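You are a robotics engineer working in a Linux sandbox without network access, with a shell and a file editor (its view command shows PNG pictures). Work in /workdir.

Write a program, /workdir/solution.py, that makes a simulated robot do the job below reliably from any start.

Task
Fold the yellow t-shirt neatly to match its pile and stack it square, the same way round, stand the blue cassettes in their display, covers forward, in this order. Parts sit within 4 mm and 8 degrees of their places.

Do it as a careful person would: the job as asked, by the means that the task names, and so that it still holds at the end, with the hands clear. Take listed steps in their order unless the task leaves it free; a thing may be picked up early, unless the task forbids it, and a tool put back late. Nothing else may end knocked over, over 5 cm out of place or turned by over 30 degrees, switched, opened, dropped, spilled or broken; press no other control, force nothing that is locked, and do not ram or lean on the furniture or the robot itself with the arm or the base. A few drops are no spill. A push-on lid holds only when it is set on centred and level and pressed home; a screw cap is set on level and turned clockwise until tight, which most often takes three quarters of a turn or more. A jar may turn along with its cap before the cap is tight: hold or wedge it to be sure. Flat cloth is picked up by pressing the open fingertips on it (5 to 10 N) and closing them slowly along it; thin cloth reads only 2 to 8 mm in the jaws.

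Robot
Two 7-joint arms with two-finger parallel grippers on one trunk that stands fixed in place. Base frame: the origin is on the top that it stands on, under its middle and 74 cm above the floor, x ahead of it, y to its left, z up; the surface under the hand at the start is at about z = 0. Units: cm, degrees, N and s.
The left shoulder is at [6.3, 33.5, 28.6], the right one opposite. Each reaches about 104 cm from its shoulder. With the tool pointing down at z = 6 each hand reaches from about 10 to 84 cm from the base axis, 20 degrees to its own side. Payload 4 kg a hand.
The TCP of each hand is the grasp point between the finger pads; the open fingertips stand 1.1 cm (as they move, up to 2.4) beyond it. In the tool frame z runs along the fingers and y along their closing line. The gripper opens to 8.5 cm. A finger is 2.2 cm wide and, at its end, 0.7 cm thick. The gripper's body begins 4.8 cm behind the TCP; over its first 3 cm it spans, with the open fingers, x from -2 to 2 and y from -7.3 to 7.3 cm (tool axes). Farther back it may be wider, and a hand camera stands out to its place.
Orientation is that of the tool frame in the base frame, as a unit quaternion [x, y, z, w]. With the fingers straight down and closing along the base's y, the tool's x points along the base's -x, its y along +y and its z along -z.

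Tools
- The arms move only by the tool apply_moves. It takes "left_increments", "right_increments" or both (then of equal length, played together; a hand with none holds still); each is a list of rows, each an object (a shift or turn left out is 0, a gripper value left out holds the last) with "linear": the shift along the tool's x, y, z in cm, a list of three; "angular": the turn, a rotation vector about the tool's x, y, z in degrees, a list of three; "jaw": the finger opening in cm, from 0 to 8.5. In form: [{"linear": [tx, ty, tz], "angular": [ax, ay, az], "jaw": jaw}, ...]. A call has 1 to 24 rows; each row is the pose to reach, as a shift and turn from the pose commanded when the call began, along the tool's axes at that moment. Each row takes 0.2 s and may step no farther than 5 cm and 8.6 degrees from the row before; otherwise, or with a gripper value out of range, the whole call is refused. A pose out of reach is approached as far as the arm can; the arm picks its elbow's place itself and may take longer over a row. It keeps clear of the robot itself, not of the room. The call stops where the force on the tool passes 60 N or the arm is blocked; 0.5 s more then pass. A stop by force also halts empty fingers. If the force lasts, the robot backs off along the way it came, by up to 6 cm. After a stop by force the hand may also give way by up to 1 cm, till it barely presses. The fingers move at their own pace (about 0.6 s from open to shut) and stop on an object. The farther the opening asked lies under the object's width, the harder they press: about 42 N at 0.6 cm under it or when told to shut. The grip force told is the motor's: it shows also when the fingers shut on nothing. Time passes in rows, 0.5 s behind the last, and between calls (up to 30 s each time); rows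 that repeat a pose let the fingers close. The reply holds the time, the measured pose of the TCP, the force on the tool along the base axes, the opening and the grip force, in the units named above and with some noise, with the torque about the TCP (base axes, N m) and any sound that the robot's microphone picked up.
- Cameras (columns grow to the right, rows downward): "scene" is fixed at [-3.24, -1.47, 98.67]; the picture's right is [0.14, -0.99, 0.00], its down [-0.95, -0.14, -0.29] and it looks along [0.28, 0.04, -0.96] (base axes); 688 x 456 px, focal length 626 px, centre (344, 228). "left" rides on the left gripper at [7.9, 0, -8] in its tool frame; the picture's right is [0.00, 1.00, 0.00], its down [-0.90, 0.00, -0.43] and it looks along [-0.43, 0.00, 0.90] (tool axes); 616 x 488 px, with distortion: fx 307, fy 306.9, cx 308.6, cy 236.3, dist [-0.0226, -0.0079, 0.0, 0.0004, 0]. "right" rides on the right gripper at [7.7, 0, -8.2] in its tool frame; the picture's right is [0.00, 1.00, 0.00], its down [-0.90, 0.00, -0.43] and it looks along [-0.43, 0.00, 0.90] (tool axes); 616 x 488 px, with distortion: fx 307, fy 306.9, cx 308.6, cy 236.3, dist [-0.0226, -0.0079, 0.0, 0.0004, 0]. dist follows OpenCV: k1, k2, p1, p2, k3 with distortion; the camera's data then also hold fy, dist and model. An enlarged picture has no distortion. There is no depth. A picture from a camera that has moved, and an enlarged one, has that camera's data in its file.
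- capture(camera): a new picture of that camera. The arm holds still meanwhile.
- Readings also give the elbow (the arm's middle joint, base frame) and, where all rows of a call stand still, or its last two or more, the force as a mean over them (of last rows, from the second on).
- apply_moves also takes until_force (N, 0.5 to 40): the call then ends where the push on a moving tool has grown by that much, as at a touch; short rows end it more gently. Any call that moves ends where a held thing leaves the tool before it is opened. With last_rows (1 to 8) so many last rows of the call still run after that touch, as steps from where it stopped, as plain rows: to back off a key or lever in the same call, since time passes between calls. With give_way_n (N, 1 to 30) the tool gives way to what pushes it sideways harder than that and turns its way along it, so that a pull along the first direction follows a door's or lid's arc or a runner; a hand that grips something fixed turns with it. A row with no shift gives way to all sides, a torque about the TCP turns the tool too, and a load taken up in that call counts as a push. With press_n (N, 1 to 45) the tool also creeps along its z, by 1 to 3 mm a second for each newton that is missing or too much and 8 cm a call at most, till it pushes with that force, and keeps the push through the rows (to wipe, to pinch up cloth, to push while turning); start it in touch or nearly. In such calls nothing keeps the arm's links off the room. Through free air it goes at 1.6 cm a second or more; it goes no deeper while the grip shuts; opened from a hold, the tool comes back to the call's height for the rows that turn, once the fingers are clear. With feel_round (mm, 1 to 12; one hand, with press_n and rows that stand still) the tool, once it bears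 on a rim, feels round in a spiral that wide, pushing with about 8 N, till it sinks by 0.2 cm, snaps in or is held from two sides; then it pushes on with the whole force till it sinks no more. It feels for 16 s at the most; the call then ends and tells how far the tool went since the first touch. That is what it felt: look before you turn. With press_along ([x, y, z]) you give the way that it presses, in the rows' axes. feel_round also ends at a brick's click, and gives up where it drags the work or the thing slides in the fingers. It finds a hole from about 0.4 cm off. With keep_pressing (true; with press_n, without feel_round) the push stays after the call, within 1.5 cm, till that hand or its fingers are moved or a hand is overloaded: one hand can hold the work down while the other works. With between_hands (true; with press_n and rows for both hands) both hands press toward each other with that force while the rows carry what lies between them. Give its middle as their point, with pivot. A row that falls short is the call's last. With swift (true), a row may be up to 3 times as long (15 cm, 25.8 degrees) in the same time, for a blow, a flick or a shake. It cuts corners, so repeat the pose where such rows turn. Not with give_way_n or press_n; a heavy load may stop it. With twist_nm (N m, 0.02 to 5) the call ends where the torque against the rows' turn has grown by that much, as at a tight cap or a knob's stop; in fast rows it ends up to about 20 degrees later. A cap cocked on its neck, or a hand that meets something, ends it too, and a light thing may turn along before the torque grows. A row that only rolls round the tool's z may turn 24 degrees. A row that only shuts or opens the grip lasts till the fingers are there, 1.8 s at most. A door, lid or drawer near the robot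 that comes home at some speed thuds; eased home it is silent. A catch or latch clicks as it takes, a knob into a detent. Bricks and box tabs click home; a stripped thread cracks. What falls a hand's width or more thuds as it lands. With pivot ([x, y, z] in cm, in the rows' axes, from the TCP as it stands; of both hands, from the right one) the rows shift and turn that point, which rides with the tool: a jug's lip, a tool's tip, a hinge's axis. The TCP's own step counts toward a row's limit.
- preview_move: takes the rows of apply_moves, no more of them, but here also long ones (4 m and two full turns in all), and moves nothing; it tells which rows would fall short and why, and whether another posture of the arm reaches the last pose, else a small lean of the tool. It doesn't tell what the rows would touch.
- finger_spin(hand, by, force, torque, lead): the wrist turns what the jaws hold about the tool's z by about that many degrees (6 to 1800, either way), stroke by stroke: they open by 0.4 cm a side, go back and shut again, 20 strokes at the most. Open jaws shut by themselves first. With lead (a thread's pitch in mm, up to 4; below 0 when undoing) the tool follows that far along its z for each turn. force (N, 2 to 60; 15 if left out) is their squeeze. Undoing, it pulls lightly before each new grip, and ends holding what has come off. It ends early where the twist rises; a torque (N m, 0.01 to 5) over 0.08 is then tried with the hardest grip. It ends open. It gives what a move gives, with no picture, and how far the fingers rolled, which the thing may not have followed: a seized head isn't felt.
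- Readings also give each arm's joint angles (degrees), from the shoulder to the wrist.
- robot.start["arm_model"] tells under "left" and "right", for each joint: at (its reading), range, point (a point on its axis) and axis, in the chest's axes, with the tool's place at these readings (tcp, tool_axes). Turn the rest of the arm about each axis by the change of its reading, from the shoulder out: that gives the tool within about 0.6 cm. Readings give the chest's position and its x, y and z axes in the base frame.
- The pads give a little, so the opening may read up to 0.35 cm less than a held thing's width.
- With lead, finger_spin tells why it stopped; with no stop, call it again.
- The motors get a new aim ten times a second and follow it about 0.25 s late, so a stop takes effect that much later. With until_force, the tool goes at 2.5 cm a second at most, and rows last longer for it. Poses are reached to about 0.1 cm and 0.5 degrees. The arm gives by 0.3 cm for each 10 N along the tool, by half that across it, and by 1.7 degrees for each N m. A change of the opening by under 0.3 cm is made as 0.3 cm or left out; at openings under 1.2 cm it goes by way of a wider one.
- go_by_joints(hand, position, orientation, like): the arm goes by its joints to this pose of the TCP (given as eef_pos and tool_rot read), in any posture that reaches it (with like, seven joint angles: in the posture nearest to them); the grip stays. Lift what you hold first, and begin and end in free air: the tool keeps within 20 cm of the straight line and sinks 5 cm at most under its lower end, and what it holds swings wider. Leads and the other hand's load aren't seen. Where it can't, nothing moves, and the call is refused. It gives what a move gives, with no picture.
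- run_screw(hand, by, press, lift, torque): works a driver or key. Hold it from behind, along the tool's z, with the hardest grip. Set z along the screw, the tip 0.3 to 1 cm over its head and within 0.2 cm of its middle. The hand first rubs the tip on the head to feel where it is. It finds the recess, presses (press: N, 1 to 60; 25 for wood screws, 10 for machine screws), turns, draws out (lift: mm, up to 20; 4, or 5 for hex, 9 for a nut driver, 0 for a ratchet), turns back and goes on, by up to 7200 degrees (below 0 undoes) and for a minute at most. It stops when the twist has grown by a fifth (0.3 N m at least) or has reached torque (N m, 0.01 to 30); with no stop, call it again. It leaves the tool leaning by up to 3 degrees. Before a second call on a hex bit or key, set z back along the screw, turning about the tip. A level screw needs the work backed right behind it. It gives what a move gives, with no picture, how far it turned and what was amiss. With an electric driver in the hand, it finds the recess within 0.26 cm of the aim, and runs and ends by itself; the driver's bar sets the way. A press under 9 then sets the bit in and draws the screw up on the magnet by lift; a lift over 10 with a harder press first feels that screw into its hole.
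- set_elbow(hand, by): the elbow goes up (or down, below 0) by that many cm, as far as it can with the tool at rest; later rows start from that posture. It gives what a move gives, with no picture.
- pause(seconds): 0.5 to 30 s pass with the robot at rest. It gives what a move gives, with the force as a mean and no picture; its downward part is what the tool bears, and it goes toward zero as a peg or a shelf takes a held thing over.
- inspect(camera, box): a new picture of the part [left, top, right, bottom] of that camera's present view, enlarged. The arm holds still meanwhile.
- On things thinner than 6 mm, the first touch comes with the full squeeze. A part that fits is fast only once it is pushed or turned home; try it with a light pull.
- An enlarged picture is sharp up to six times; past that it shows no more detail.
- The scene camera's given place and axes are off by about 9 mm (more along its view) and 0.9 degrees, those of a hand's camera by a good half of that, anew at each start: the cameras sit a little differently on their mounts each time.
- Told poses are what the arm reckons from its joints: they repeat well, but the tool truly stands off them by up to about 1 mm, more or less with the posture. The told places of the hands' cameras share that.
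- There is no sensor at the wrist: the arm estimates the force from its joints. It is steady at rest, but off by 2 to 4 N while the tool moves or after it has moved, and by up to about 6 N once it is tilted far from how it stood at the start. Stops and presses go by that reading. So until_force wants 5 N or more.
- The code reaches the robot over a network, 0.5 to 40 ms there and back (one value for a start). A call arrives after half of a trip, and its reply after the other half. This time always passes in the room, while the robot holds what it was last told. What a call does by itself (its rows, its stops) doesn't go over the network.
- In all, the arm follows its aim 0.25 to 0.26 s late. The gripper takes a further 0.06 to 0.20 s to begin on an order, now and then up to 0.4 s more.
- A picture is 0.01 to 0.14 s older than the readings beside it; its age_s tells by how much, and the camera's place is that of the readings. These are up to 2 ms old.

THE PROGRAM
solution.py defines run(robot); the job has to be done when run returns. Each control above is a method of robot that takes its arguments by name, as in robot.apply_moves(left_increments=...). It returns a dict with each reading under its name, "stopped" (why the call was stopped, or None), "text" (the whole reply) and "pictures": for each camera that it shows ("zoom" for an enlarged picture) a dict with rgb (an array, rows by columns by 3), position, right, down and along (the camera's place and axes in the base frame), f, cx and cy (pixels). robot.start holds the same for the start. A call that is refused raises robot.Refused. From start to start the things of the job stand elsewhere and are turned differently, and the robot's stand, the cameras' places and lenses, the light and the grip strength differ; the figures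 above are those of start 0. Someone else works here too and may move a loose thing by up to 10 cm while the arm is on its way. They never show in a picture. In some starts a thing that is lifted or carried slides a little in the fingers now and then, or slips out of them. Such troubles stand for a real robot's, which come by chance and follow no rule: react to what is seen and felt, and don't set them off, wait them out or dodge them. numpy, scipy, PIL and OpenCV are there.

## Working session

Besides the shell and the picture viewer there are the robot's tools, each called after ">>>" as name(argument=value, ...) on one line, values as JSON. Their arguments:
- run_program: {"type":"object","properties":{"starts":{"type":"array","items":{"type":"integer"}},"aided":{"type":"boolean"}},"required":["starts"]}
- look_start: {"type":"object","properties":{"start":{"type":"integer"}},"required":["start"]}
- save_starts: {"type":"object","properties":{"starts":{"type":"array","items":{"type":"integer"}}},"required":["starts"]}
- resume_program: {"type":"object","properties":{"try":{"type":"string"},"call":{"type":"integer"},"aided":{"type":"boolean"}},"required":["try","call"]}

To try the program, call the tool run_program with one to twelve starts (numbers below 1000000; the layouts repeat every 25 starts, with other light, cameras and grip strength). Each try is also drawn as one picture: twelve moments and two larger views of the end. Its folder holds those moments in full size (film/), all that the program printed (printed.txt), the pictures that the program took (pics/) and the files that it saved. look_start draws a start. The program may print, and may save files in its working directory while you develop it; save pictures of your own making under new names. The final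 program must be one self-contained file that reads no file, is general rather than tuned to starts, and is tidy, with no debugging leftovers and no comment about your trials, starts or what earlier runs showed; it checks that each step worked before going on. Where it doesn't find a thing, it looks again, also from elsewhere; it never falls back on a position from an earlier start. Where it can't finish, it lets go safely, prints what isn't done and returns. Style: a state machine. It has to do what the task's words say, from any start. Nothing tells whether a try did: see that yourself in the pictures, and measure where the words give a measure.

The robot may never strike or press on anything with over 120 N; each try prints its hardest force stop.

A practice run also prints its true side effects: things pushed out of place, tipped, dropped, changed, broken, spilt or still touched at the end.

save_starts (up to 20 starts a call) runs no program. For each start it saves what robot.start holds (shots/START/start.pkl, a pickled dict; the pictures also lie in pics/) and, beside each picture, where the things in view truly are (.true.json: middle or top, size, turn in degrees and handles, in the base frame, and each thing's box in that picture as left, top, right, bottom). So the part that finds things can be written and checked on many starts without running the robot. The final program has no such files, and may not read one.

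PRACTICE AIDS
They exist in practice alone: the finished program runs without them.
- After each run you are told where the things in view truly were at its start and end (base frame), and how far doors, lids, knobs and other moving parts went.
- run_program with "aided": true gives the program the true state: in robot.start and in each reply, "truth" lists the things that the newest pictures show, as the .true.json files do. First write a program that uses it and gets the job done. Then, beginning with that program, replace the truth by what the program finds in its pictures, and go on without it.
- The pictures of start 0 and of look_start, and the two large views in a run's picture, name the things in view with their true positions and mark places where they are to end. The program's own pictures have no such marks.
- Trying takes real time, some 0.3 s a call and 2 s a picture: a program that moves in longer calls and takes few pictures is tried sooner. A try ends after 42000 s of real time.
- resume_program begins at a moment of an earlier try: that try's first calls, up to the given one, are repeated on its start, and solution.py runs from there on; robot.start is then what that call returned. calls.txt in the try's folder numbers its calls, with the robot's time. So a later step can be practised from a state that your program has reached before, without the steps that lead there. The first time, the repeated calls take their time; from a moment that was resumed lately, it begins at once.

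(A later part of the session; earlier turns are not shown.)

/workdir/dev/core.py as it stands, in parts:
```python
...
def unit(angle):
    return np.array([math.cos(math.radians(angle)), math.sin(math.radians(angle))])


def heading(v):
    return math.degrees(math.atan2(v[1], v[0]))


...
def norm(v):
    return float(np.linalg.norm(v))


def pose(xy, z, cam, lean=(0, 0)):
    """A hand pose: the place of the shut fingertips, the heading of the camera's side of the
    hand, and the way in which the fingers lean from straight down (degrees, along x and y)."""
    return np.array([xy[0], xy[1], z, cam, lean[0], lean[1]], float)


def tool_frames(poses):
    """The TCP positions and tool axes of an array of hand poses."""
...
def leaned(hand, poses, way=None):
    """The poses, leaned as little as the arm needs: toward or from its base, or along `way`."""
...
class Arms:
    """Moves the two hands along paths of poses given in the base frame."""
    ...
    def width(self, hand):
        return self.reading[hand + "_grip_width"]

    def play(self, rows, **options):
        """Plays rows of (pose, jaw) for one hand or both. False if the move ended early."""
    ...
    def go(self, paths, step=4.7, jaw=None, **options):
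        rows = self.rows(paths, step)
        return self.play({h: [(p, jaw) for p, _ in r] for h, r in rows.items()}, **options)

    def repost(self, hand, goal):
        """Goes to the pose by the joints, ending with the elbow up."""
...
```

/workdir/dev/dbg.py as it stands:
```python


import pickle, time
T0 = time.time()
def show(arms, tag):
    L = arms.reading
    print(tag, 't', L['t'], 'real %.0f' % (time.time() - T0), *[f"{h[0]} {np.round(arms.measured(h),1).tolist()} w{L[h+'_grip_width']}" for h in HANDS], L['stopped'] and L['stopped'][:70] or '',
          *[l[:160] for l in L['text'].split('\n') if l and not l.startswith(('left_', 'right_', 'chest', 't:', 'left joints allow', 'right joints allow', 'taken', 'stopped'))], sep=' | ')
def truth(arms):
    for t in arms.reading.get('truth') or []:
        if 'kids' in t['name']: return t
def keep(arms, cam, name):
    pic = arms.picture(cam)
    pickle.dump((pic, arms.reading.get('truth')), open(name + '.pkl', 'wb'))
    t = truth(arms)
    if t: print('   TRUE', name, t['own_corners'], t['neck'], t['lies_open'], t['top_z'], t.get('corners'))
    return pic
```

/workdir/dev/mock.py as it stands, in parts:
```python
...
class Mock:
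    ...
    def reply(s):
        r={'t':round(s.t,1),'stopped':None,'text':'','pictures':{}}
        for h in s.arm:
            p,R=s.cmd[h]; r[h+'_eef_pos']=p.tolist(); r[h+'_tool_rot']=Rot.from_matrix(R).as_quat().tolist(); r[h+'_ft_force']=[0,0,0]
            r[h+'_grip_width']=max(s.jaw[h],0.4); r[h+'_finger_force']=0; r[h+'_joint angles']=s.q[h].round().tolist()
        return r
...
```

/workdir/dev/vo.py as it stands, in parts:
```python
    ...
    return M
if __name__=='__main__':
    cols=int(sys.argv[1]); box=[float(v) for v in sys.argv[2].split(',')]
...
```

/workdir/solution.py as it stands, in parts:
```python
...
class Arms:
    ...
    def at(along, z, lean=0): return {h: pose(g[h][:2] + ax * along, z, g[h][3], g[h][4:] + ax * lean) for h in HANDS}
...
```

View /workdir/dev/v0.png

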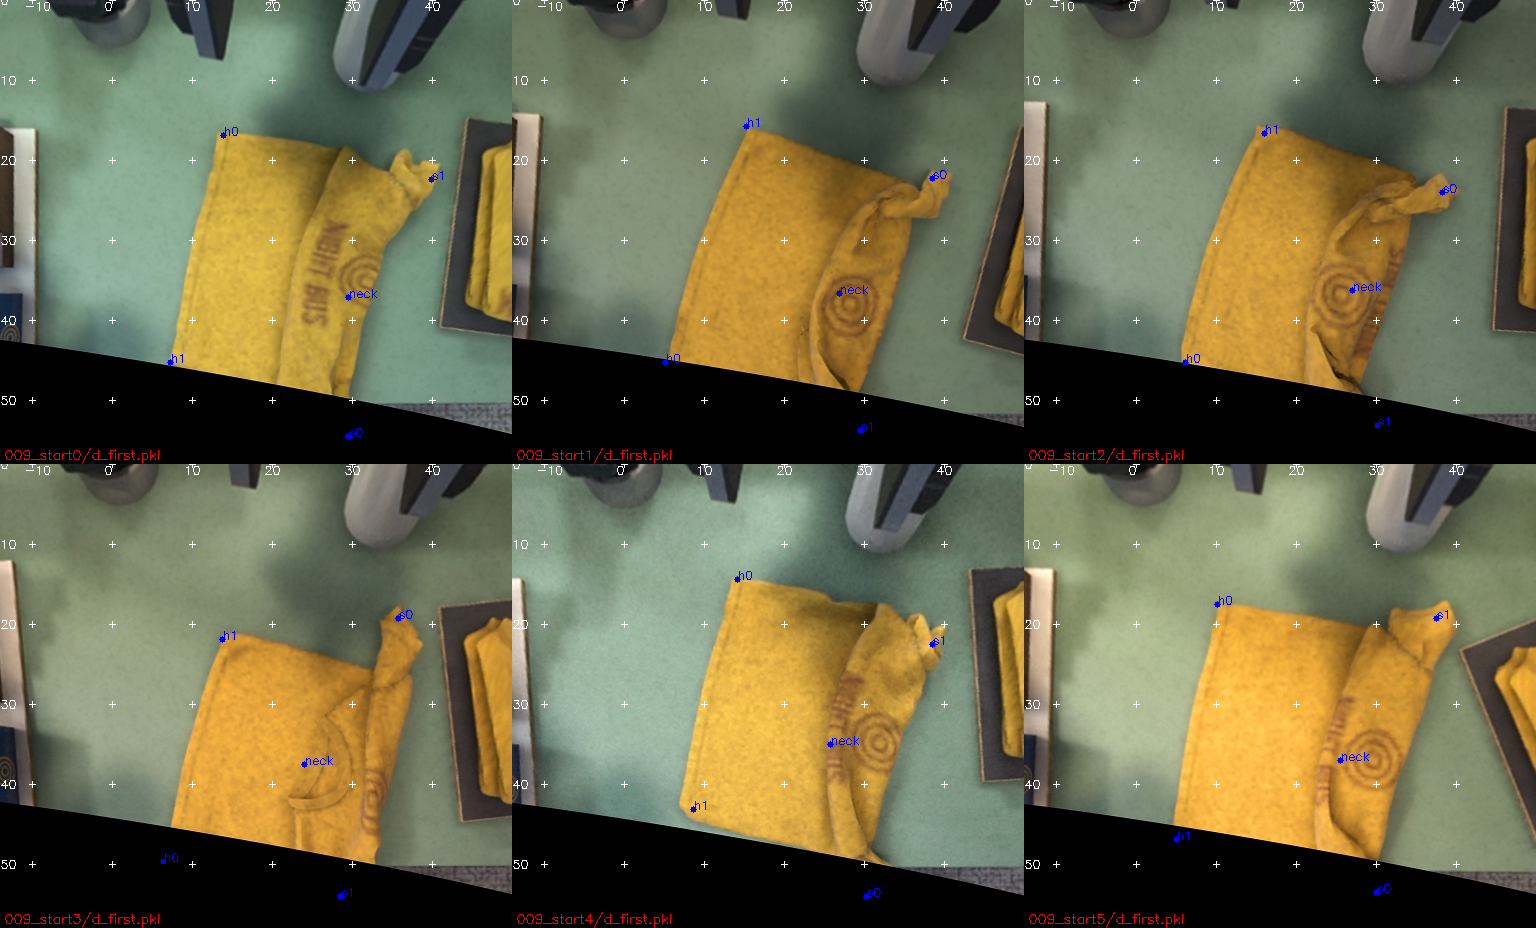

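View /workdir/dev/v1.png

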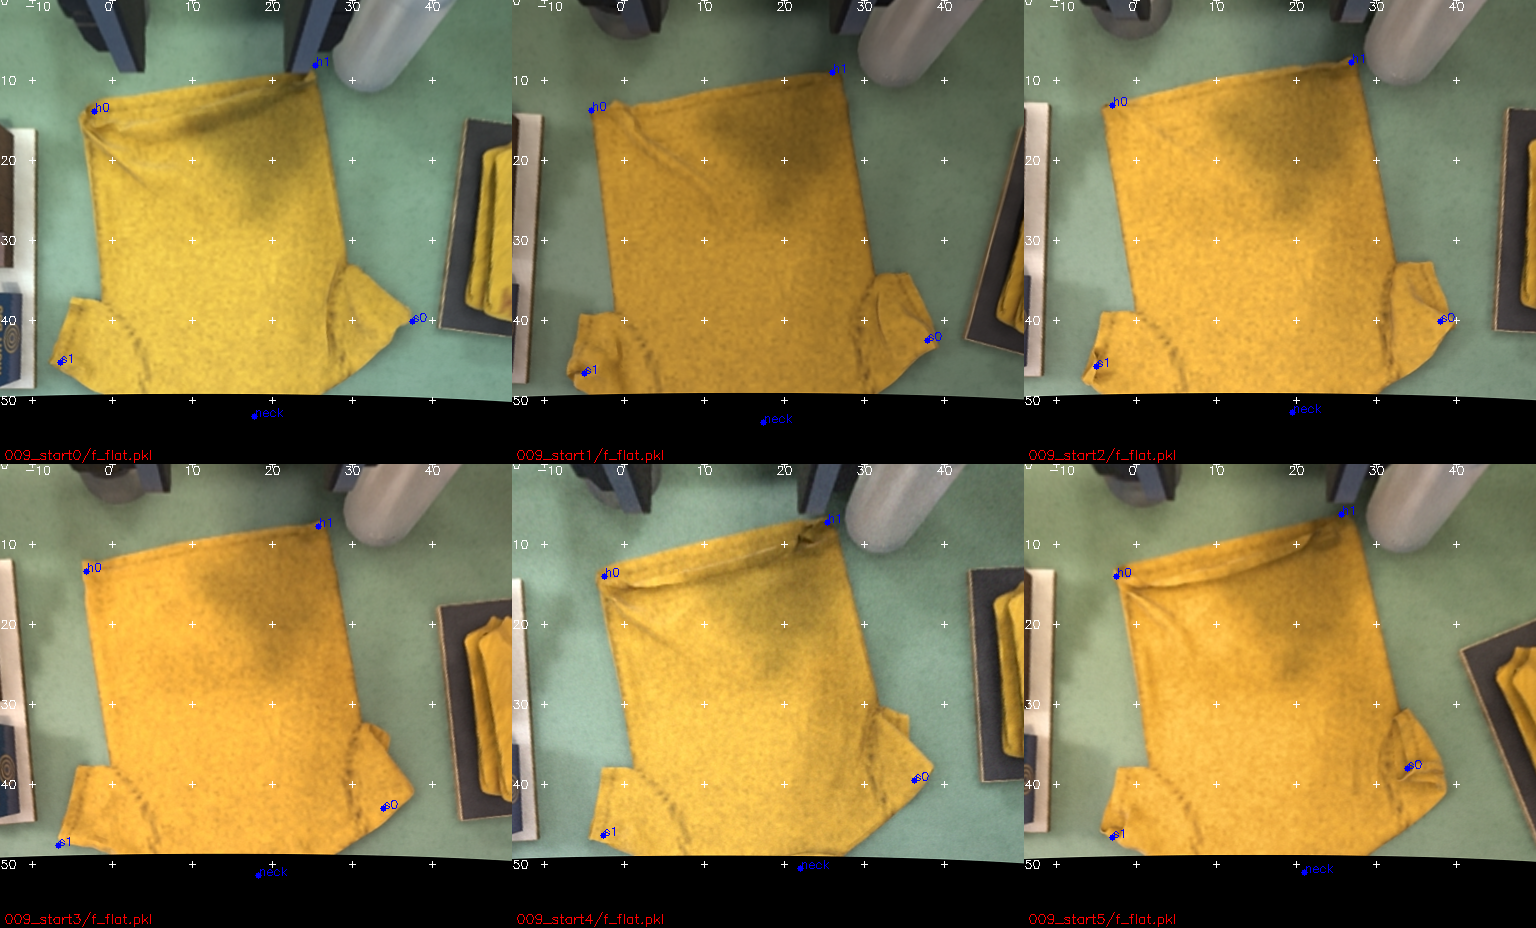

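View /workdir/dev/v.png

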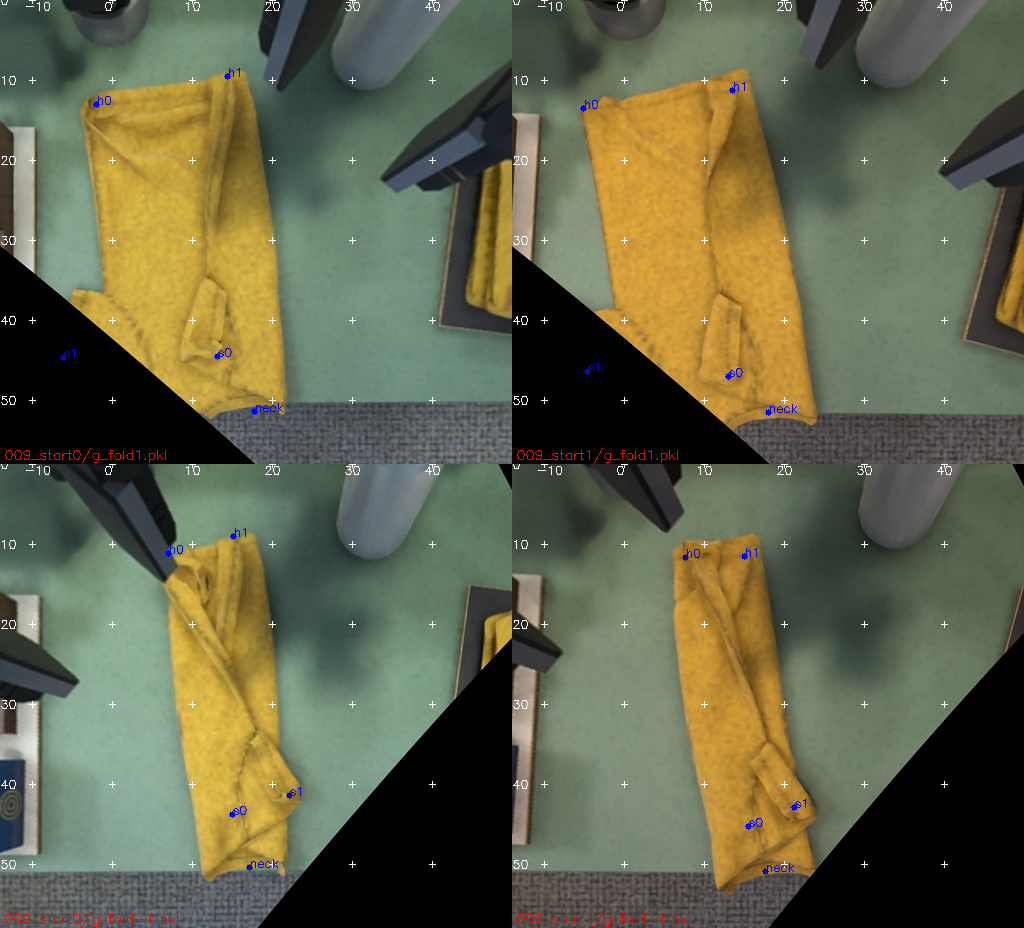

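```bash
cd /workdir
python3 dev/vo.py 2 4,24,-8,32,0.6,0.05 runs/009_start{0,4,5,2}/f_flat.pkl; cp dev/v.png dev/v0.png; cat runs/009_start0/printed.txt | cut -c1-260
```

```text
variant 0
   TRUE a_heap [[21.4, 20.5, 0.1], [28.6, 21.4, 0.1], [34.2, 11.1, 0.1], [23.8, 28.6, 0.1]] [37.7, 18.7, 0.5] 0.2 11.1 [[39.1, 16.5, 0.2], [22.2, 30.9, 0.4], [19.2, 26.0, 0.4], [34.1, 9.2, 0.8]]
pair (array([34.5,  9.2]), -89.99999999999994, np.float64(98.79741070999106)) (array([22.8 , 30.05]), 121.10803679389535, np.float64(101.52372170389715))
low | t | 22.1 | real 83 | l [30.0, 27.0, 32.0, -10.0, 0.1, -0.1] w8.51 | r [34.6, 11.1, 0.6, -90.3, -0.2, 0.1] w3.97 | 
pinched | t | 25.0 | real 212 | l [30.0, 27.0, 32.0, -10.0, 0.1, -0.1] w8.51 | r [34.5, 11.2, 0.2, -90.2, -0.2, 0.8] w0.35 | 
pulled | t | 27.0 | real 280 | l [30.0, 27.0, 32.0, -10.0, 0.1, -0.1] w8.51 | r [38.1, -0.1, 8.7, -50.1, -0.3, -0.5] w0.32 | 
   TRUE b_pulled [[21.4, 19.8, 0.2], [29.1, 16.7, 0.2], [38.1, -0.1, 9.1], [24.0, 28.6, 0.1]] [39.3, 17.1, 0.4] 0.29 10.8 [[43.5, 13.0, 0.2], [27.1, 30.1, 0.7], [19.5, 26.0, 0.5], [39.2, -1.4, 9.4]]
second (array([22.95, 30.05]), 121.10803679389535, np.float64(101.52372170389718))
low | t | 29.2 | real 340 | l [23.8, 28.7, 0.6, -22.1, -13.1, 5.4] w3.97 | r [38.1, -0.1, 8.7, -50.2, -0.2, -0.5] w0.32 | 
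pinched | t | 31.7 | real 429 | l [23.7, 28.7, 0.7, -22.1, -13.3, 5.1] w0.35 | r [38.1, -0.1, 8.7, -50.2, -0.2, -0.5] w0.32 | 
up | t | 34.0 | real 507 | l [8.7, 10.6, 31.6, -15.2, 0.6, 0.5] w0.35 | r [51.2, -0.5, 31.7, -14.8, -0.2, -0.4] w0.32 | 
taut | t | 35.9 | real 560 | l [7.0, 11.1, 31.8, -15.1, 0.7, 0.0] w0.35 | r [52.9, -0.9, 31.8, -14.6, -0.7, -0.3] w0.32 | stopped in row 7 (left hand): the force on the tool changed by as much
   TRUE c_taut [[14.4, 7.7, 6.1], [40.7, -0.8, 7.3], [53.0, -1.0, 32.3], [7.4, 11.0, 32.3]] [30.2, 7.2, 24.1] 0.15 34.1 [[54.7, -1.4, 32.5], [5.2, 11.7, 31.9], [5.1, 11.6, 32.7], [54.7, -1.4, 32.5]]
laid | t | 40.4 | real 680 | l [24.4, 38.3, 9.1, -15.0, -14.3, -3.6] w2.43 | r [54.0, 28.0, 9.1, -15.6, 9.5, 10.9] w2.53 | 
look | t | 43.5 | real 707 | l [29.0, 20.0, 38.0, -10.3, 0.0, -0.0] w4.03 | r [52.1, -0.0, 22.1, 60.1, -0.4, 0.2] w4.03 | 
   TRUE d_first [[16.9, 13.9, 0.5], [45.3, 7.3, 0.2], [54.5, 29.6, -4.5], [22.4, 39.9, 2.6]] [37.2, 29.5, 0.2] 0.54 4.0 [[56.3, 30.3, -2.7], [20.6, 41.0, 2.4], [16.5, 13.7, 1.4], [45.3, 7.3, 0.2]]
   TRUE d_first_scene [[16.9, 13.9, 0.5], [45.3, 7.3, 0.2], [54.5, 29.6, -4.5], [22.4, 39.9, 2.6]] [37.2, 29.5, 0.2] 0.54 4.0 [[56.3, 30.3, -2.7], [20.6, 41.0, 2.4], [16.5, 13.7, 1.4], [45.3, 7.3, 0.2]]
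swap True [16.9 13.9] [45.3  7.3]
low | t | 49.9 | real 738 | l [45.4, 7.2, 0.6, -193.2, -0.0, -0.3] w4.03 | r [16.9, 13.8, 0.6, -13.0, -0.1, -0.1] w4.03 | 
pinched | t | 57.4 | real 954 | l [45.5, 7.3, 0.2, -193.2, 0.1, -0.1] w0.32 | r [17.0, 14.1, 0.2, -12.9, 0.2, 0.4] w0.24 | 
hung | t | 64.7 | real 1136 | l [53.5, 33.6, 22.1, -80.0, 0.4, 0.6] w0.16 | r [58.5, 4.6, 22.2, 100.0, 0.6, -0.0] w0.24 | 
   TRUE e_hung [[58.4, 5.2, 22.0], [53.6, 33.4, 22.4], [48.3, 34.8, -12.9], [63.6, 1.6, -10.4]] [56.5, 18.1, -20.1] 0.14 23.3 [[65.1, 1.6, -9.4], [53.8, 36.1, -14.0], [47.3, 34.9, -11.8], [60.1, 0.0, -11.9]]
laid | t | 69.8 | real 1241 | l [13.4, 24.0, 6.3, -79.8, -32.8, 14.7] w2.48 | r [14.3, -2.6, 7.9, 100.1, -0.1, -0.2] w2.53 | 
look | t | 73.1 | real 1251 | l [30.0, 14.1, 39.9, -0.1, 0.2, 0.1] w3.97 | r [22.0, -20.1, 22.0, 0.0, 0.2, -0.1] w4.03 | 
   TRUE f_flat [[13.9, -2.2, 0.4], [8.2, 25.4, 1.1], [40.2, 37.5, 1.0], [45.3, -6.5, 0.7]] [52.1, 17.8, 0.0] 0.95 3.3 [[45.8, -7.1, 0.7], [40.2, 37.5, 1.0], [8.2, 25.4, 1.1], [13.9, -3.7, 0.9]]
low | t | 77.1 | real 1274 | l [40.4, 37.2, 0.5, -81.2, 0.1, 0.2] w3.97 | r [8.0, 25.3, 0.5, -76.6, -3.0, 19.8] w4.03 | 
pinched | t | 84.7 | real 1427 | l [40.3, 37.2, 0.2, -81.6, 0.2, 0.0] w0.24 | r [8.3, 25.7, 0.5, -76.3, -2.9, 20.0] w0.32 | 
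laid | t | 88.8 | real 1512 | l [44.6, 10.0, 6.7, -81.3, -4.6, 29.9] w2.53 | r [10.1, 12.3, 7.1, -76.2, -3.7, 21.2] w2.53 | 
look | t | 91.9 | real 1523 | l [32.0, 16.1, 36.0, -40.7, 0.1, -0.1] w4.03 | r [16.9, -8.0, 20.0, -0.5, 0.0, 0.2] w4.0 | 
   TRUE g_fold1 [[13.0, -1.9, 0.4], [9.6, 14.4, 2.2], [44.6, 13.2, 2.9], [44.7, -6.1, 0.7]] [51.4, 17.8, 0.2] 0.65 3.1 [[45.2, -6.7, 0.7], [52.0, 22.0, 1.3], [8.6, 17.3, 0.4], [13.0, -3.4, 0.9]]
low | t | 97.1 | real 1539 | l [45.3, -5.9, 0.4, 98.5, -0.2, -0.1] w4.03 | r [13.8, -2.2, 0.4, 98.4, 0.1, 0.2] w4.0 | 
pinched | t | 100.4 | real 1601 | l [45.2, -6.1, 0.2, 98.6, 0.0, -0.3] w0.29 | r [13.9, -2.1, 0.3, 98.2, 0.1, 0.3] w0.32 | 
laid | t | 104.8 | real 1688 | l [40.5, 24.4, 6.9, 98.6, 4.5, -29.2] w2.48 | r [13.1, 10.4, 7.2, 98.2, -6.6, -23.5] w2.53 | 
look | t | 108.1 | real 1704 | l [32.0, 16.0, 35.7, 49.3, 0.3, 0.2] w4.0 | r [16.9, -8.0, 19.8, 0.3, 0.2, 0.0] w4.03 | 
   TRUE g_fold-1 [[11.2, 7.0, 2.2], [9.0, 15.2, 2.2], [43.8, 15.1, 1.6], [41.4, 22.2, 3.3]] [50.4, 17.2, 0.2] 0.37 3.9 [[52.1, 11.9, 0.3], [51.0, 21.6, 1.4], [7.9, 18.0, 0.6], [12.2, 5.8, 1.5]]
low | t | 111.7 | real 1727 | l [45.3, 24.3, 0.2, 98.4, 1.7, -11.6] w4.0 | r [47.5, 9.8, 0.2, -81.3, -1.8, 11.8] w4.03 | 
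pinched | t | 128.7 | real 1972 | l [45.4, 24.3, 0.2, 98.9, 2.0, -11.4] w0.0 | r [47.3, 10.0, 0.2, -81.2, -1.8, 12.0] w0.0 | 
Traceback (most recent call last):
  File "solution.py", line 332, in run
    pinch(arms, {'left': pose(top + 7.3 * sd, 0, th + 90, -sd * 12), 'right': pose(top - 7.3 * sd, 0, th - 90, sd * 12)}, via={'right': [pose((38, -2), 20, -40)], 'left': [pose((40, 30), 24, 40)]})
    ~~~~~^^^^^^^^^^^^^^^^^^^^^^^^^^^^^^^^^^^^^^^^^^^^^^^^^^^^^^^^^^^^^^^^^^^^^^^^^^^^^^^^^^^^^^^^^^^^^^^^^^^^^^^^^^^^^^^^^^^^^^^^^^^^^^^^^^^^^^^^^^^^^^^^^^^^^^^^^^^^^^^^^^^^^^^^^^^^^^^^^^^^^^^^^^^^
  File "solution.py", line 253, in pinch
    if min(arms.width(h) for h in goals) < 0.05: raise RuntimeError('empty')
                                                 ^^^^^^^^^^^^^^^^^^^^^^^^^^^
RuntimeError: empty
```

View /workdir/dev/v0.png

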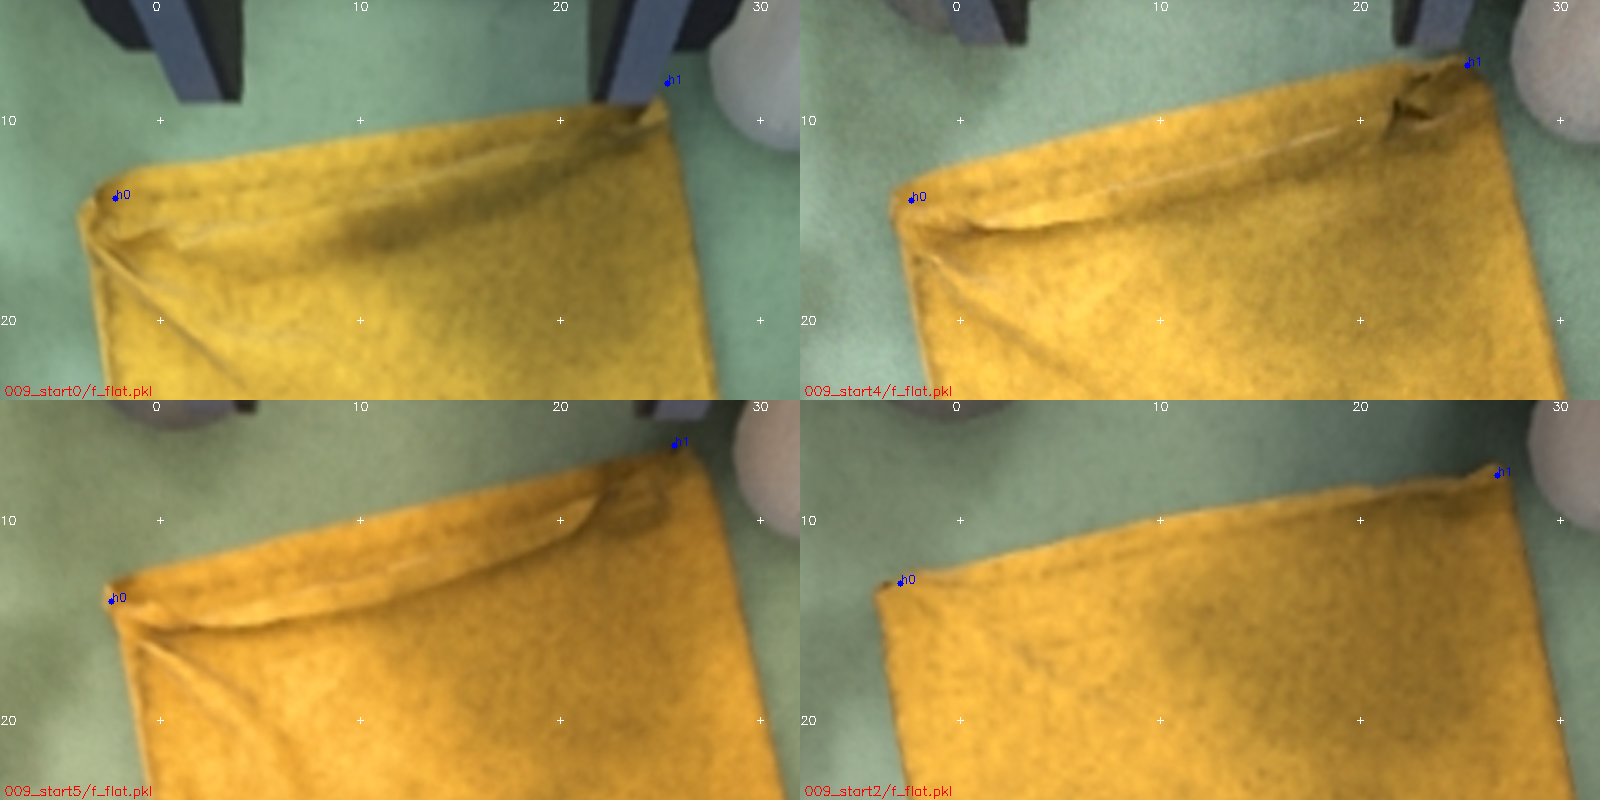

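View /workdir/runs/009_start0/film.png

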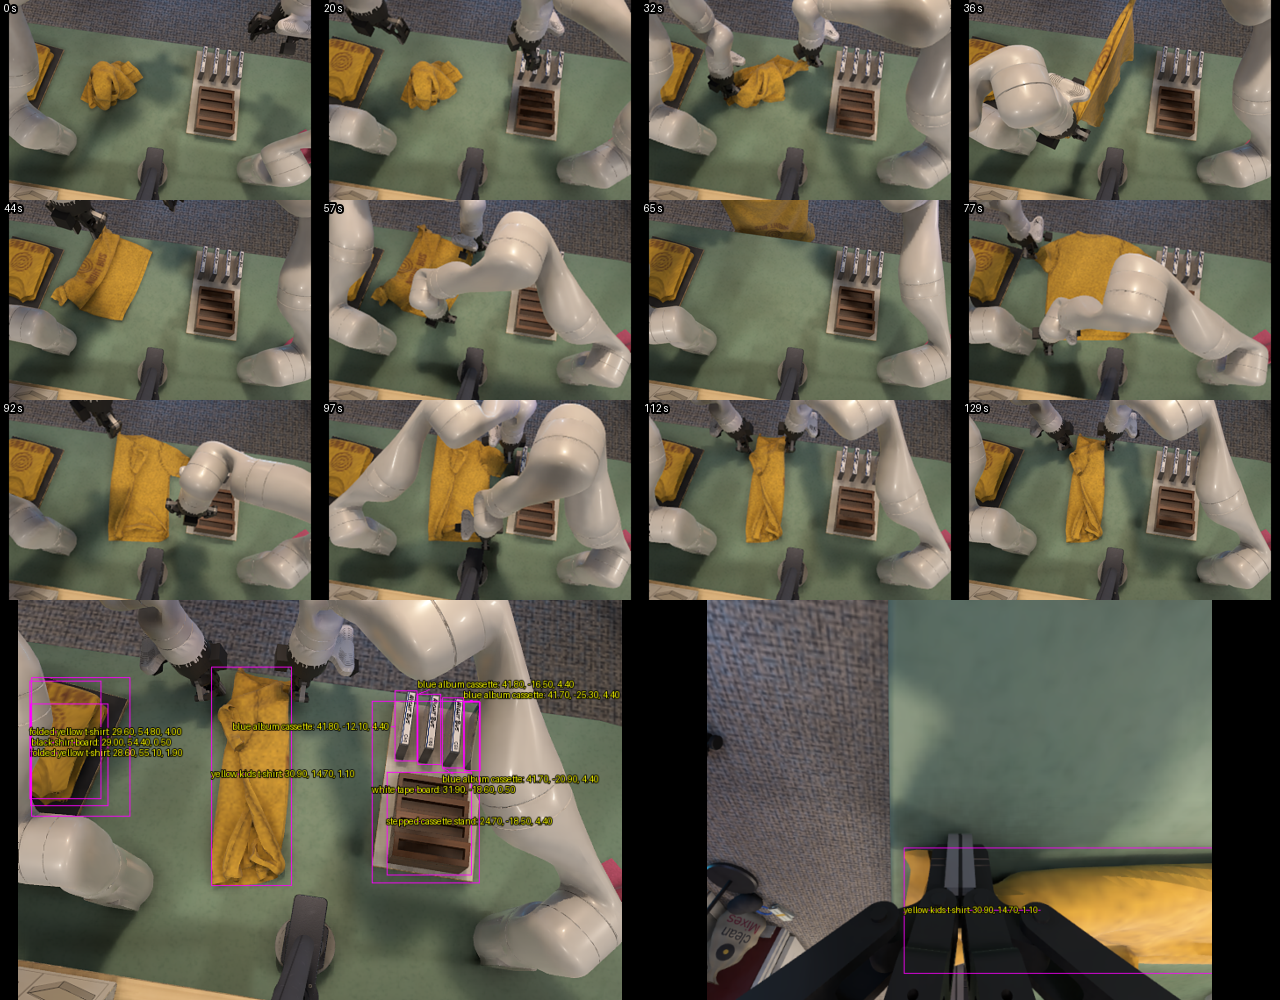

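```bash
cd /workdir; cat runs/009_start2/calls.txt | cut -c1-120; cat dev/t2.py; sed -n 1,200p dev/mock.py
```

```text
1 7.8 s go_by_joints
2 12.5 s go_by_joints
3 12.5 s capture
4 14.7 s apply_moves
5 17.2 s apply_moves
6 18.7 s apply_moves
7 18.7 s capture
8 21.1 s apply_moves
9 24.2 s apply_moves
10 26.5 s apply_moves
11 29.4 s apply_moves
12 29.4 s capture
13 35.0 s apply_moves
14 38.0 s apply_moves
15 38.0 s capture
16 38.0 s capture
17 41.7 s apply_moves
18 49.0 s apply_moves
19 54.0 s apply_moves
20 54.0 s capture
21 59.1 s apply_moves
22 62.3 s apply_moves
23 62.3 s capture
24 65.2 s apply_moves
import sys,os; sys.path.insert(0,'/workdir/dev')
from mock import Mock
src=open('/workdir/solution.py').read(); os.makedirs('/tmp/mk',exist_ok=True); os.chdir('/tmp/mk')
for var,swap in((0,True),(1,False),(2,True)):
    G={}; exec(src,G); np=G['np']
    heap=pickle=__import__('pickle').load(open('/workdir/runs/004_start0/heap.pkl','rb'))[0]
    st={}
    def keep(arms,cam,name): st['n']=name; return heap
    def truth(arms):
        if st['n'].startswith('d_'): return {'own_corners':[[17,13,0],[45,4,0]][::1 if swap else -1]}
        return {'own_corners':[[9.6,25,0],[14.4,-2.3,0],[40,38,0],[47,-4,0]],'neck':[49,18,0]}
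    G['keep']=keep;G['truth']=truth;G['VARIANTS']={3.1:var}
    m=Mock(0,verbose=False); m.boxes={'tapes':(np.array([12,-29,0]),np.array([47,-11,7.9])),'pile':(np.array([17,44,0]),np.array([42,66,5.1]))}
    def show(arms,tag):
        if m.bad: print('   ',tag,[(n,round(w[0],1),w[1],round(e[0],1),e[1]) for n,w,e in m.bad]); m.bad=[]
    G['show']=show
    try: G['run'](m)
    finally: print('var',var,'t',m.t,'calls',m.n)
"""Kinematic stand-in for the robot: follows rows by IK, reports joint limits and clearances."""
import sys; sys.path.insert(0,'/workdir/dev')
import numpy as np, pickle
from scipy.spatial.transform import Rotation as Rot
from kin import Arm
def seg(a,b,r,n=8): return [(a+(b-a)*k/(n-1),r) for k in range(n)]
class Mock:
    class Refused(Exception): pass
    def __init__(s,start=0,verbose=True):
        s.start=pickle.load(open(f'/workdir/shots/{start}/start.pkl','rb'))
        s.arm={h:Arm(h,s.start) for h in('left','right')}; s.q={h:a.at.copy() for h,a in s.arm.items()}
        s.cmd={h:s.arm[h].fk(s.q[h])[:2] for h in s.arm}; s.jaw={h:8.5 for h in s.arm}; s.t=0; s.verbose=verbose; s.n=0; s.bad=[]
    def parts(s,h):
        p,R,P,A=s.arm[h].fk(s.q[h]); T=lambda x,y,z:p+R@np.array([x,y,z]); w=1.5+s.jaw[h]*0.55
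        d={'base':seg(P[1]*[1,1,0],P[1],4.7),'upper':seg(P[1],P[3],4.6,12),'fore':seg(P[3],P[5],4.3,10),'wrist':seg(P[5],T(0,0,-11),4.2),
           'vision':seg(T(6,-3,-17),T(6,3,-17),2.5,3),'cam':seg(T(8.3,-1,-9.5),T(8.3,1,-9.5),2.6,2),
           'body':seg(T(0,-w,-6),T(0,w,-6),2.0,4),'fing':seg(T(0,-s.jaw[h]/2-.4,1),T(0,-s.jaw[h]/2-.8,-4),1,3)+seg(T(0,s.jaw[h]/2+.4,1),T(0,s.jaw[h]/2+.8,-4),1,3)}
        return {k:(np.array([c for c,_ in v]),v[0][1]) for k,v in d.items()}
    def clear(s):
        L,R=s.parts('left'),s.parts('right'); out=[]
        D=lambda a,b:np.linalg.norm(a[0][:,None]-b[0][None],axis=2).min()-a[1]-b[1]
        for a in L:
            for b in R: out.append((D(L[a],R[b]),'L.%s-R.%s'%(a,b)))
        pole=(np.array([[-7,0,z] for z in range(0,80,3)],float),3.0); foot=(np.array([[x,0,z] for x in(-4,0,1) for z in(2,6,9)],float),5.0)
        for n,X in(('L',L),('R',R)):
            for a in('wrist','vision','cam','body','fing'):
                out+=[(D(X[a],X['base']),f'{n}.{a}-base'),(D(X[a],X['upper']),f'{n}.{a}-upper'),(D(X[a],foot),f'{n}.{a}-post')]
                if a!='fing':
                    out.append(((X[a][0][:,2].min()-X[a][1])+(0 if X[a][0][:,0].min()<53 else 50),f'{n}.{a}-table'))
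            for a in X: out.append((D(X[a],pole),f'{n}.{a}-pole'))
            if getattr(s,'boxes',None):
                for a in('vision','cam','body','fing'):
                    for nm,(lo,hi) in s.boxes.items():
                        out.append((np.linalg.norm(X[a][0]-np.clip(X[a][0],lo,hi),axis=1).min()-X[a][1],f'{n}.{a}-{nm}'))
        return min(out)
    def reply(s):
        r={'t':round(s.t,1),'stopped':None,'text':'','pictures':{}}
        for h in s.arm:
            p,R=s.cmd[h]; r[h+'_eef_pos']=p.tolist(); r[h+'_tool_rot']=Rot.from_matrix(R).as_quat().tolist(); r[h+'_ft_force']=[0,0,0]
            r[h+'_grip_width']=max(s.jaw[h],0.4); r[h+'_finger_force']=0; r[h+'_joint angles']=s.q[h].round().tolist()
        return r
    def apply_moves(s,left_increments=None,right_increments=None,**kw):
        rows={h:v for h,v in(('left',left_increments),('right',right_increments)) if v}; c0=dict(s.cmd); n=len(next(iter(rows.values()))); s.n+=1
        assert n<=24 and all(len(v)==n for v in rows.values())
        worst=(99,''); err=(0,'')
        for i in range(n):
            for h,v in rows.items():
                p0,R0=c0[h]; p=p0+R0@np.array(v[i]['linear']); R=R0@Rot.from_rotvec(v[i]['angular'],degrees=True).as_matrix()
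                st=np.linalg.norm(p-s.cmd[h][0]); tu=np.degrees(Rot.from_matrix(R@s.cmd[h][1].T).magnitude())
                if not kw.get('swift') and (st>5 or tu>8.6): raise s.Refused(f'{h} row {i} step {st} turn {tu}')
                s.cmd[h]=(p,R); s.jaw[h]=v[i].get('jaw',s.jaw[h]); s.q[h],e=s.arm[h].ik(p,R,s.q[h]); err=max(err,(e,h))
            worst=min(worst,s.clear())
        s.t+=0.2*n+0.5
        if worst[0]<1.5 or err[0]>0.1: s.bad.append((s.n,worst,err))
        if s.verbose: print('  call %d t %.1f rows %d clear %.1f %s'%(s.n,s.t,n,*worst),'IK ERR %.1f %s'%err if err[0]>0.1 else '',*[f'{h[0]}{s.cmd[h][0].round().astype(int).tolist()} q{s.q[h].round().astype(int).tolist()}' for h in rows])
        return s.reply()
    def go_by_joints(s,hand,position,orientation,like):
        R=Rot.from_quat(orientation).as_matrix(); s.q[hand],e=s.arm[hand].ik(position,R,like,200); s.cmd[hand]=(np.array(position),R); s.t+=5
        if s.verbose: print('  joints',hand,s.q[hand].round(),round(e,2))
        return s.reply()
    def capture(s,camera):
        r=s.reply(); r['pictures']={camera:dict(s.start['pictures'][camera])}; return r
    def pause(s,seconds): s.t+=seconds; r=s.reply(); return r
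```

```bash
cd /workdir; cat > dev/prim.py <<'E'


def up(p, dz):
    q = p.copy(); q[2] += dz
    return q


def back(p, d):
    q = p.copy(); q[:3] -= d * tool_frames(p)[1][0][:, 2]
    return q


def ways(*ws):
    return {h: [w[h] for w in ws] for h in ws[0]}


def pinch(arms, goals, opening=4.0, over=8, via=None):
    goals = {h: leaned(h, g, unit(g[3]))[0] for h, g in goals.items()}
    paths = {h: (via or {}).get(h, []) + [up(g, over), up(g, 0.5)] for h, g in goals.items()}
    n = max(map(len, paths.values()))
    ok = arms.go(paths, step=[4.7] * (n - 1) + [3.5], jaw=opening); show(arms, 'low')
    if not ok: raise RuntimeError('short')
    arms.play({h: [(arms.at[h], j) for j in (None, None, None, opening * .72, opening * .45, opening * .2, 0)] for h in goals}, press_n=7); show(arms, 'pinched')
    if min(arms.width(h) for h in goals) < 0.05: raise RuntimeError('empty')


def lay(arms, paths, step, opening=2.5, rise=7):
    rows = arms.rows(paths, step)
    ends = {h: r[-1][0] for h, r in rows.items()}
    away = arms.rows({h: [back(p, rise)] for h, p in ends.items()}, 3.5, ends)
    ok = arms.play({h: rows[h] + [(ends[h], None), (ends[h], opening)] + away[h] for h in rows}); show(arms, 'laid')
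    if not ok: raise RuntimeError('short')


def pair(c, line, half, z, cams, lean=(0, 0), inward=(0, 0)):
    u = unit(line); c = np.array(c, float); lean = np.array(lean, float)
    return {'left': pose(c + half * u, z, line + cams[0], lean - inward[0] * u), 'right': pose(c - half * u, z, line + cams[1], lean + inward[1] * u)}


def look(arms, name, right=(24, -16)):
    arms.go({'left': [up(arms.at['left'], 8), pose((33, 16), 42, 0, (5, 0))], 'right': [up(arms.at['right'], 10), pose(right, 24, 60)]}, jaw=4)
    return keep(arms, 'left', name)
E
cat > dev/e5.py <<'E'


def run(robot):
    arms = Arms(robot)
    t = truth(arms); pts = [np.array(p[:2]) for p in t['own_corners']]
    o = (pts[0] + pts[1]) / 2; ax = np.array(t['neck'][:2]) - o; L = norm(ax); ax /= L; sd = np.array([-ax[1], ax[0]]); th = heading(ax)
    a, b = 1.6, min(L - 2, (48 - (o - 9.5 * sd)[0]) / ax[0]); half = (b - a) / 2
    c = o + ax * (a + b) / 2 - 9.5 * sd; line = th + 180; cams = (-180, 0)
    g = pair(c, line, half, 0, cams)
    pinch(arms, g, via={'left': [up(g['left'], 20)], 'right': [pose((40, -8), 22, 100)]})
    P = lambda c, line, z, lean=(0, 0), h=half: pair(c, line, h, z, cams, lean)
    arms.go(ways(P(c + 7 * sd, line, 14), P(c + 14 * sd + [3, 0], line - 5, 30), P((48, 17), 125, 31), P((57, 16), 90, 29), P((57, 16), 90, 19))); show(arms, 'hung'); keep(arms, 'scene', 'i_hung')
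    lay(arms, ways(P((46, 16), 90, 16), P((36, 16), 90, 11), P((27, 16), 90, 4, (-20, 0)), P((23, 16), 90, 0.8, (-28, 0), half - 0.3)), 3.6)
    look(arms, 'j_fold1')
    x2 = 23 + 17.8
    g = P((x2, 16), 90, 0)
    pinch(arms, g, via={'left': [up(g['left'], 20)], 'right': [up(g['right'], 16)]})
    lay(arms, ways(P((x2 - 4, 16), 90, 7), P((x2 - 11, 16), 90, 13), P((x2 - 9, 16), 90, 12), P((x2 - 3, 16), 90, 5, (20, 0)), P((x2 + 0.5, 16), 90, 1, (28, 0), half - 0.3)), 3.0)
    look(arms, 'k_fold2')
    # cross fold
    top = 16 - half - (L + 1.5 - b); c = np.array([(23 + x2) / 2, top + 23.5]); half = 7.3; cams = (-180, -180)
    P = lambda c, line, z, lean=(0, 0), inward=(0, 15): pair(c, line, half, z, cams, lean, inward)
    g = P(c, 180, 0)
    pinch(arms, g, via={'left': [up(g['left'], 20)], 'right': [pose((42, 0), 18, 10)]})
    pc, yaw = PILE; f = unit(yaw - 90); near = pc - 11.45 * f; far = pc + 11.45 * f
    arms.go(ways(P(c, 180, 14), P(c + [0, 6], 175, 30), P((28, 42), 130, 31, (-5, 0)), P(near, yaw, 30, (-15, 0), (0, 22)))); show(arms, 'over'); keep(arms, 'scene', 'l_over')
    lay(arms, ways(P(near + 2 * f, yaw, 26, (-10, 0), (0, 22)), P(near + 12 * f, yaw, 17, 5 * f, (0, 22)), P(far - 4 * f, yaw, 9.5, 20 * f, (0, 22)), P(far - 1.5 * f, yaw, 6.8, 30 * f, (0, 22))), 3.0)
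    arms.go({'left': [up(arms.at['left'], 8), pose((30, 50), 32, 0, (10, 0))], 'right': [up(arms.at['right'], 10), pose((40, 10), 24, 0)]}, jaw=4)
    keep(arms, 'left', 'm_pile'); keep(arms, 'scene', 'm_pile_scene')

PILE = (np.array([28.2, 56.2]), 88)
E
cat > dev/t3.py <<'E'
# t3.py "left pose" "right pose": runs solution.py on the mock from these hand poses
import sys,os; sys.path.insert(0,'/workdir/dev')
from mock import Mock
src=open('/workdir/solution.py').read(); os.makedirs('/tmp/mk',exist_ok=True); os.chdir('/tmp/mk')
def trial(lp,rp,tr=None,verbose=False,**over):
    G={}; exec(src,G); np=G['np']; G.update(over)
    G['keep']=lambda *a:None; G['truth']=lambda a:tr or {'own_corners':[[13.2,-3,0],[7.8,26.9,0],[40,38,0],[47,-4,0]],'neck':[51.6,19.6,0]}
    m=Mock(0,verbose=verbose); m.boxes={'tapes':(np.array([12,-29,0]),np.array([47,-11,7.9]))}
    a=G['Arms'](m); a.repost('left',np.array(lp,float)); a.repost('right',np.array(rp,float)); m.start=dict(m.start,**{k:v for k,v in m.reply().items() if k!='pictures'}); m.t=0
    def show(arms,tag):
        if m.bad: print('   ',tag,[(n,round(float(w[0]),1),w[1],round(float(e[0]),1),e[1]) for n,w,e in m.bad]); m.bad=[]
    G['show']=show
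    try: G['run'](m)
    finally: show(0,'end'); print('t',round(m.t),'calls',m.n)
if __name__=='__main__':
    import numpy as np
    for p in [((28.2,56.2),88),((26.3,56.2),95),((31.6,56),114),((31.9,55.9),77)]:
        print(p); trial([30,14,40,0,0,0],[22,-20,22,0,0,0],PILE=(np.array(p[0]),p[1]))
E
cat dev/core.py dev/see0.py dev/dbg.py dev/prim.py dev/e5.py > solution.py; python3 dev/t3.py
```

```text
((28.2, 56.2), 88)
t 50 calls 15
((26.3, 56.2), 95)
t 49 calls 15
((31.6, 56), 114)
t 48 calls 15
((31.9, 55.9), 77)
    laid [(14, 1.1, 'R.upper-pole', 0.0, 'right')]
t 50 calls 15
```

>>> resume_program(try="009_start2", call=23, aided=true)

```text
start 2: the program ran to its end; ended at 139 s after 21 calls; force stops 0; side effects: none; picture: runs/010_start2/film.png
truly, at the start (base frame, cm): yellow kids t-shirt middle [28.7, 19.1, 3.2], its own corners (two of the hem, then the upper outer ends) [[36.6, 19.5, 0.1], [29.4, 18.6, 0.1], [23.8, 28.9, 0.1], [34.2, 11.4, 0.1]], the middle of its top edge [20.3, 21.3, 0.5], 20% lying open; stepped cassette stand middle [22.1, -19.0, 4.4], turned 88.0 degrees; blue album cassette middle [38.9, -26.1, 4.4], turned 177.0 degrees; blue album cassette middle [39.0, -21.7, 4.4], turned 179.0 degrees; blue album cassette middle [39.1, -17.3, 4.4], turned 178.0 degrees; blue album cassette middle [39.3, -12.9, 4.4], turned 177.0 degrees; white tape board middle [29.3, -19.2, 0.5], turned 88.0 degrees; pink polishing cloth middle [13.8, -53.6, 1.8], its own corners [[14.8, -64.8, 0.1], [13.1, -55.4, 0.1], [4.8, -47.8, 0.1], [23.6, -52.1, 0.1]], 32% lying open
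truly, at the end (base frame, cm): yellow kids t-shirt middle [30.3, 54.9, 5.8], its own corners (two of the hem, then the upper outer ends) [[24.3, 61.6, 5.9], [25.3, 46.9, 3.8], [23.3, 51.5, 5.6], [26.9, 56.8, 6.7]], the middle of its top edge [17.9, 55.4, 5.4], 35% lying open; stepped cassette stand middle [22.1, -19.0, 4.4], turned 88.0 degrees; blue album cassette middle [38.9, -26.1, 4.4], turned 177.0 degrees; blue album cassette middle [39.0, -21.7, 4.4], turned 179.0 degrees; blue album cassette middle [39.1, -17.3, 4.4], turned 178.0 degrees; blue album cassette middle [39.3, -12.9, 4.4], turned 177.0 degrees; black shirt board middle [27.7, 55.7, 0.5], turned 87.0 degrees; white tape board middle [29.3, -19.2, 0.5], turned 88.0 degrees
, 0.1] w3.99 | r [47.9, 9.3, 0.4, 190.7, 0.1, -0.6] w3.99 | 
pinched | t | 81.0 | real 1204 | l [13.6, 3.0, 0.3, 10.4, -0.0, 0.1] w0.43 | r [47.9, 9.4, 0.2, 190.8, 0.4, -0.2] w0.36 | 
hung | t | 86.7 | real 1473 | l [57.1, 33.3, 18.5, -90.2, -0.2, -0.2] w0.4 | r [57.0, -1.5, 18.6, 90.0, -0.4, -0.2] w0.36 | 
   TRUE i_hung [[55.9, 35.0, 13.8], [56.2, 34.8, -4.8], [56.5, 1.7, -13.5], [55.4, 3.0, 6.1]] [57.4, -7.1, 10.9] 0.13 20.2 [[58.0, 34.9, 13.3], [55.3, 34.8, -1.8], [57.1, -8.5, 16.4], [57.8, -8.9, 5.6]]
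laid | t | 90.8 | real 1712 | l [26.2, 33.0, 7.0, -90.2, -28.0, 0.2] w2.51 | r [26.4, -1.0, 7.0, 90.1, -27.8, 0.3] w2.44 | 
   TRUE j_fold1 [[27.0, 34.7, 0.2], [45.7, 35.2, 0.3], [53.3, 1.1, -2.5], [33.7, 3.3, 1.0]] [30.2, -6.9, 0.5] 0.75 2.4 [[51.6, -1.0, 0.0], [45.7, 35.2, 0.3], [21.8, 35.0, 1.1], [22.0, -5.6, 1.9]]
low | t | 98.5 | real 1785 | l [40.7, 33.4, 0.6, -89.8, -0.2, -0.0] w3.99 | r [40.8, -1.3, 0.5, 90.2, 0.0, -0.2] w4.03 | 
pinched | t | 106.0 | real 2237 | l [40.9, 33.4, 0.3, -89.8, 0.3, 0.0] w0.36 | r [40.9, -1.2, 0.2, 90.1, 0.4, 0.2] w0.4 | 
laid | t | 110.8 | real 2373 | l [39.3, 33.0, 7.5, -90.2, 15.7, -0.1] w2.57 | r [37.9, -1.2, 6.9, 89.8, 27.9, -0.3] w2.48 | 
   TRUE k_fold2 [[27.0, 34.7, 0.2], [39.8, 34.8, 0.2], [35.6, 1.9, 0.1], [34.2, 3.9, 1.0]] [32.3, -6.8, 0.6] 0.57 2.8 [[42.6, -5.6, 0.8], [42.9, 34.6, 0.9], [21.8, 35.1, 0.9], [23.2, -5.6, 1.7]]
low | t | 117.5 | real 2410 | l [24.4, 15.2, 0.4, 0.0, -1.5, 0.1] w4.03 | r [39.2, 15.3, 0.4, 0.0, -15.4, 0.1] w3.99 | 
pinched | t | 125.0 | real 2668 | l [24.4, 15.2, 0.4, 0.0, -1.1, -0.1] w0.79 | r [39.2, 15.2, 0.6, 0.2, -15.1, 0.1] w0.43 | 
over | t | 130.5 | real 2812 | l [17.2, 63.8, 30.0, -91.9, -15.3, 0.3] w0.4 | r [16.7, 49.4, 29.7, -92.2, -12.6, 34.6] w0.4 | 
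   TRUE l_over [[17.3, 61.8, 11.8], [19.8, 48.6, 10.8], [15.6, 52.5, 13.2], [17.1, 57.3, 15.6]] [14.0, 55.6, 9.7] 0.13 31.6 [[22.3, 48.4, 11.8], [19.2, 66.1, 11.9], [10.3, 66.0, 12.1], [10.9, 44.9, 11.9]]
laid | t | 134.8 | real 2931 | l [35.0, 63.2, 12.8, -92.2, 29.8, -0.9] w2.48 | r [34.4, 46.1, 12.2, -92.1, 31.2, 21.9] w2.48 | 
   TRUE m_pile [[24.3, 61.6, 5.9], [25.3, 46.9, 3.8], [23.3, 51.5, 5.6], [26.9, 56.8, 6.7]] [17.9, 55.4, 5.4] 0.35 8.4 [[39.8, 65.5, 6.2], [20.2, 67.1, 5.8], [19.5, 44.5, 3.2], [39.2, 44.9, 5.4]]
   TRUE m_pile_scene [[24.3, 61.6, 5.9], [25.3, 46.9, 3.8], [23.3, 51.5, 5.6], [26.9, 56.8, 6.7]] [17.9, 55.4, 5.4] 0.35 8.4 [[39.8, 65.5, 6.2], [20.2, 67.1, 5.8], [19.5, 44.5, 3.2], [39.2, 44.9, 5.4]]
```

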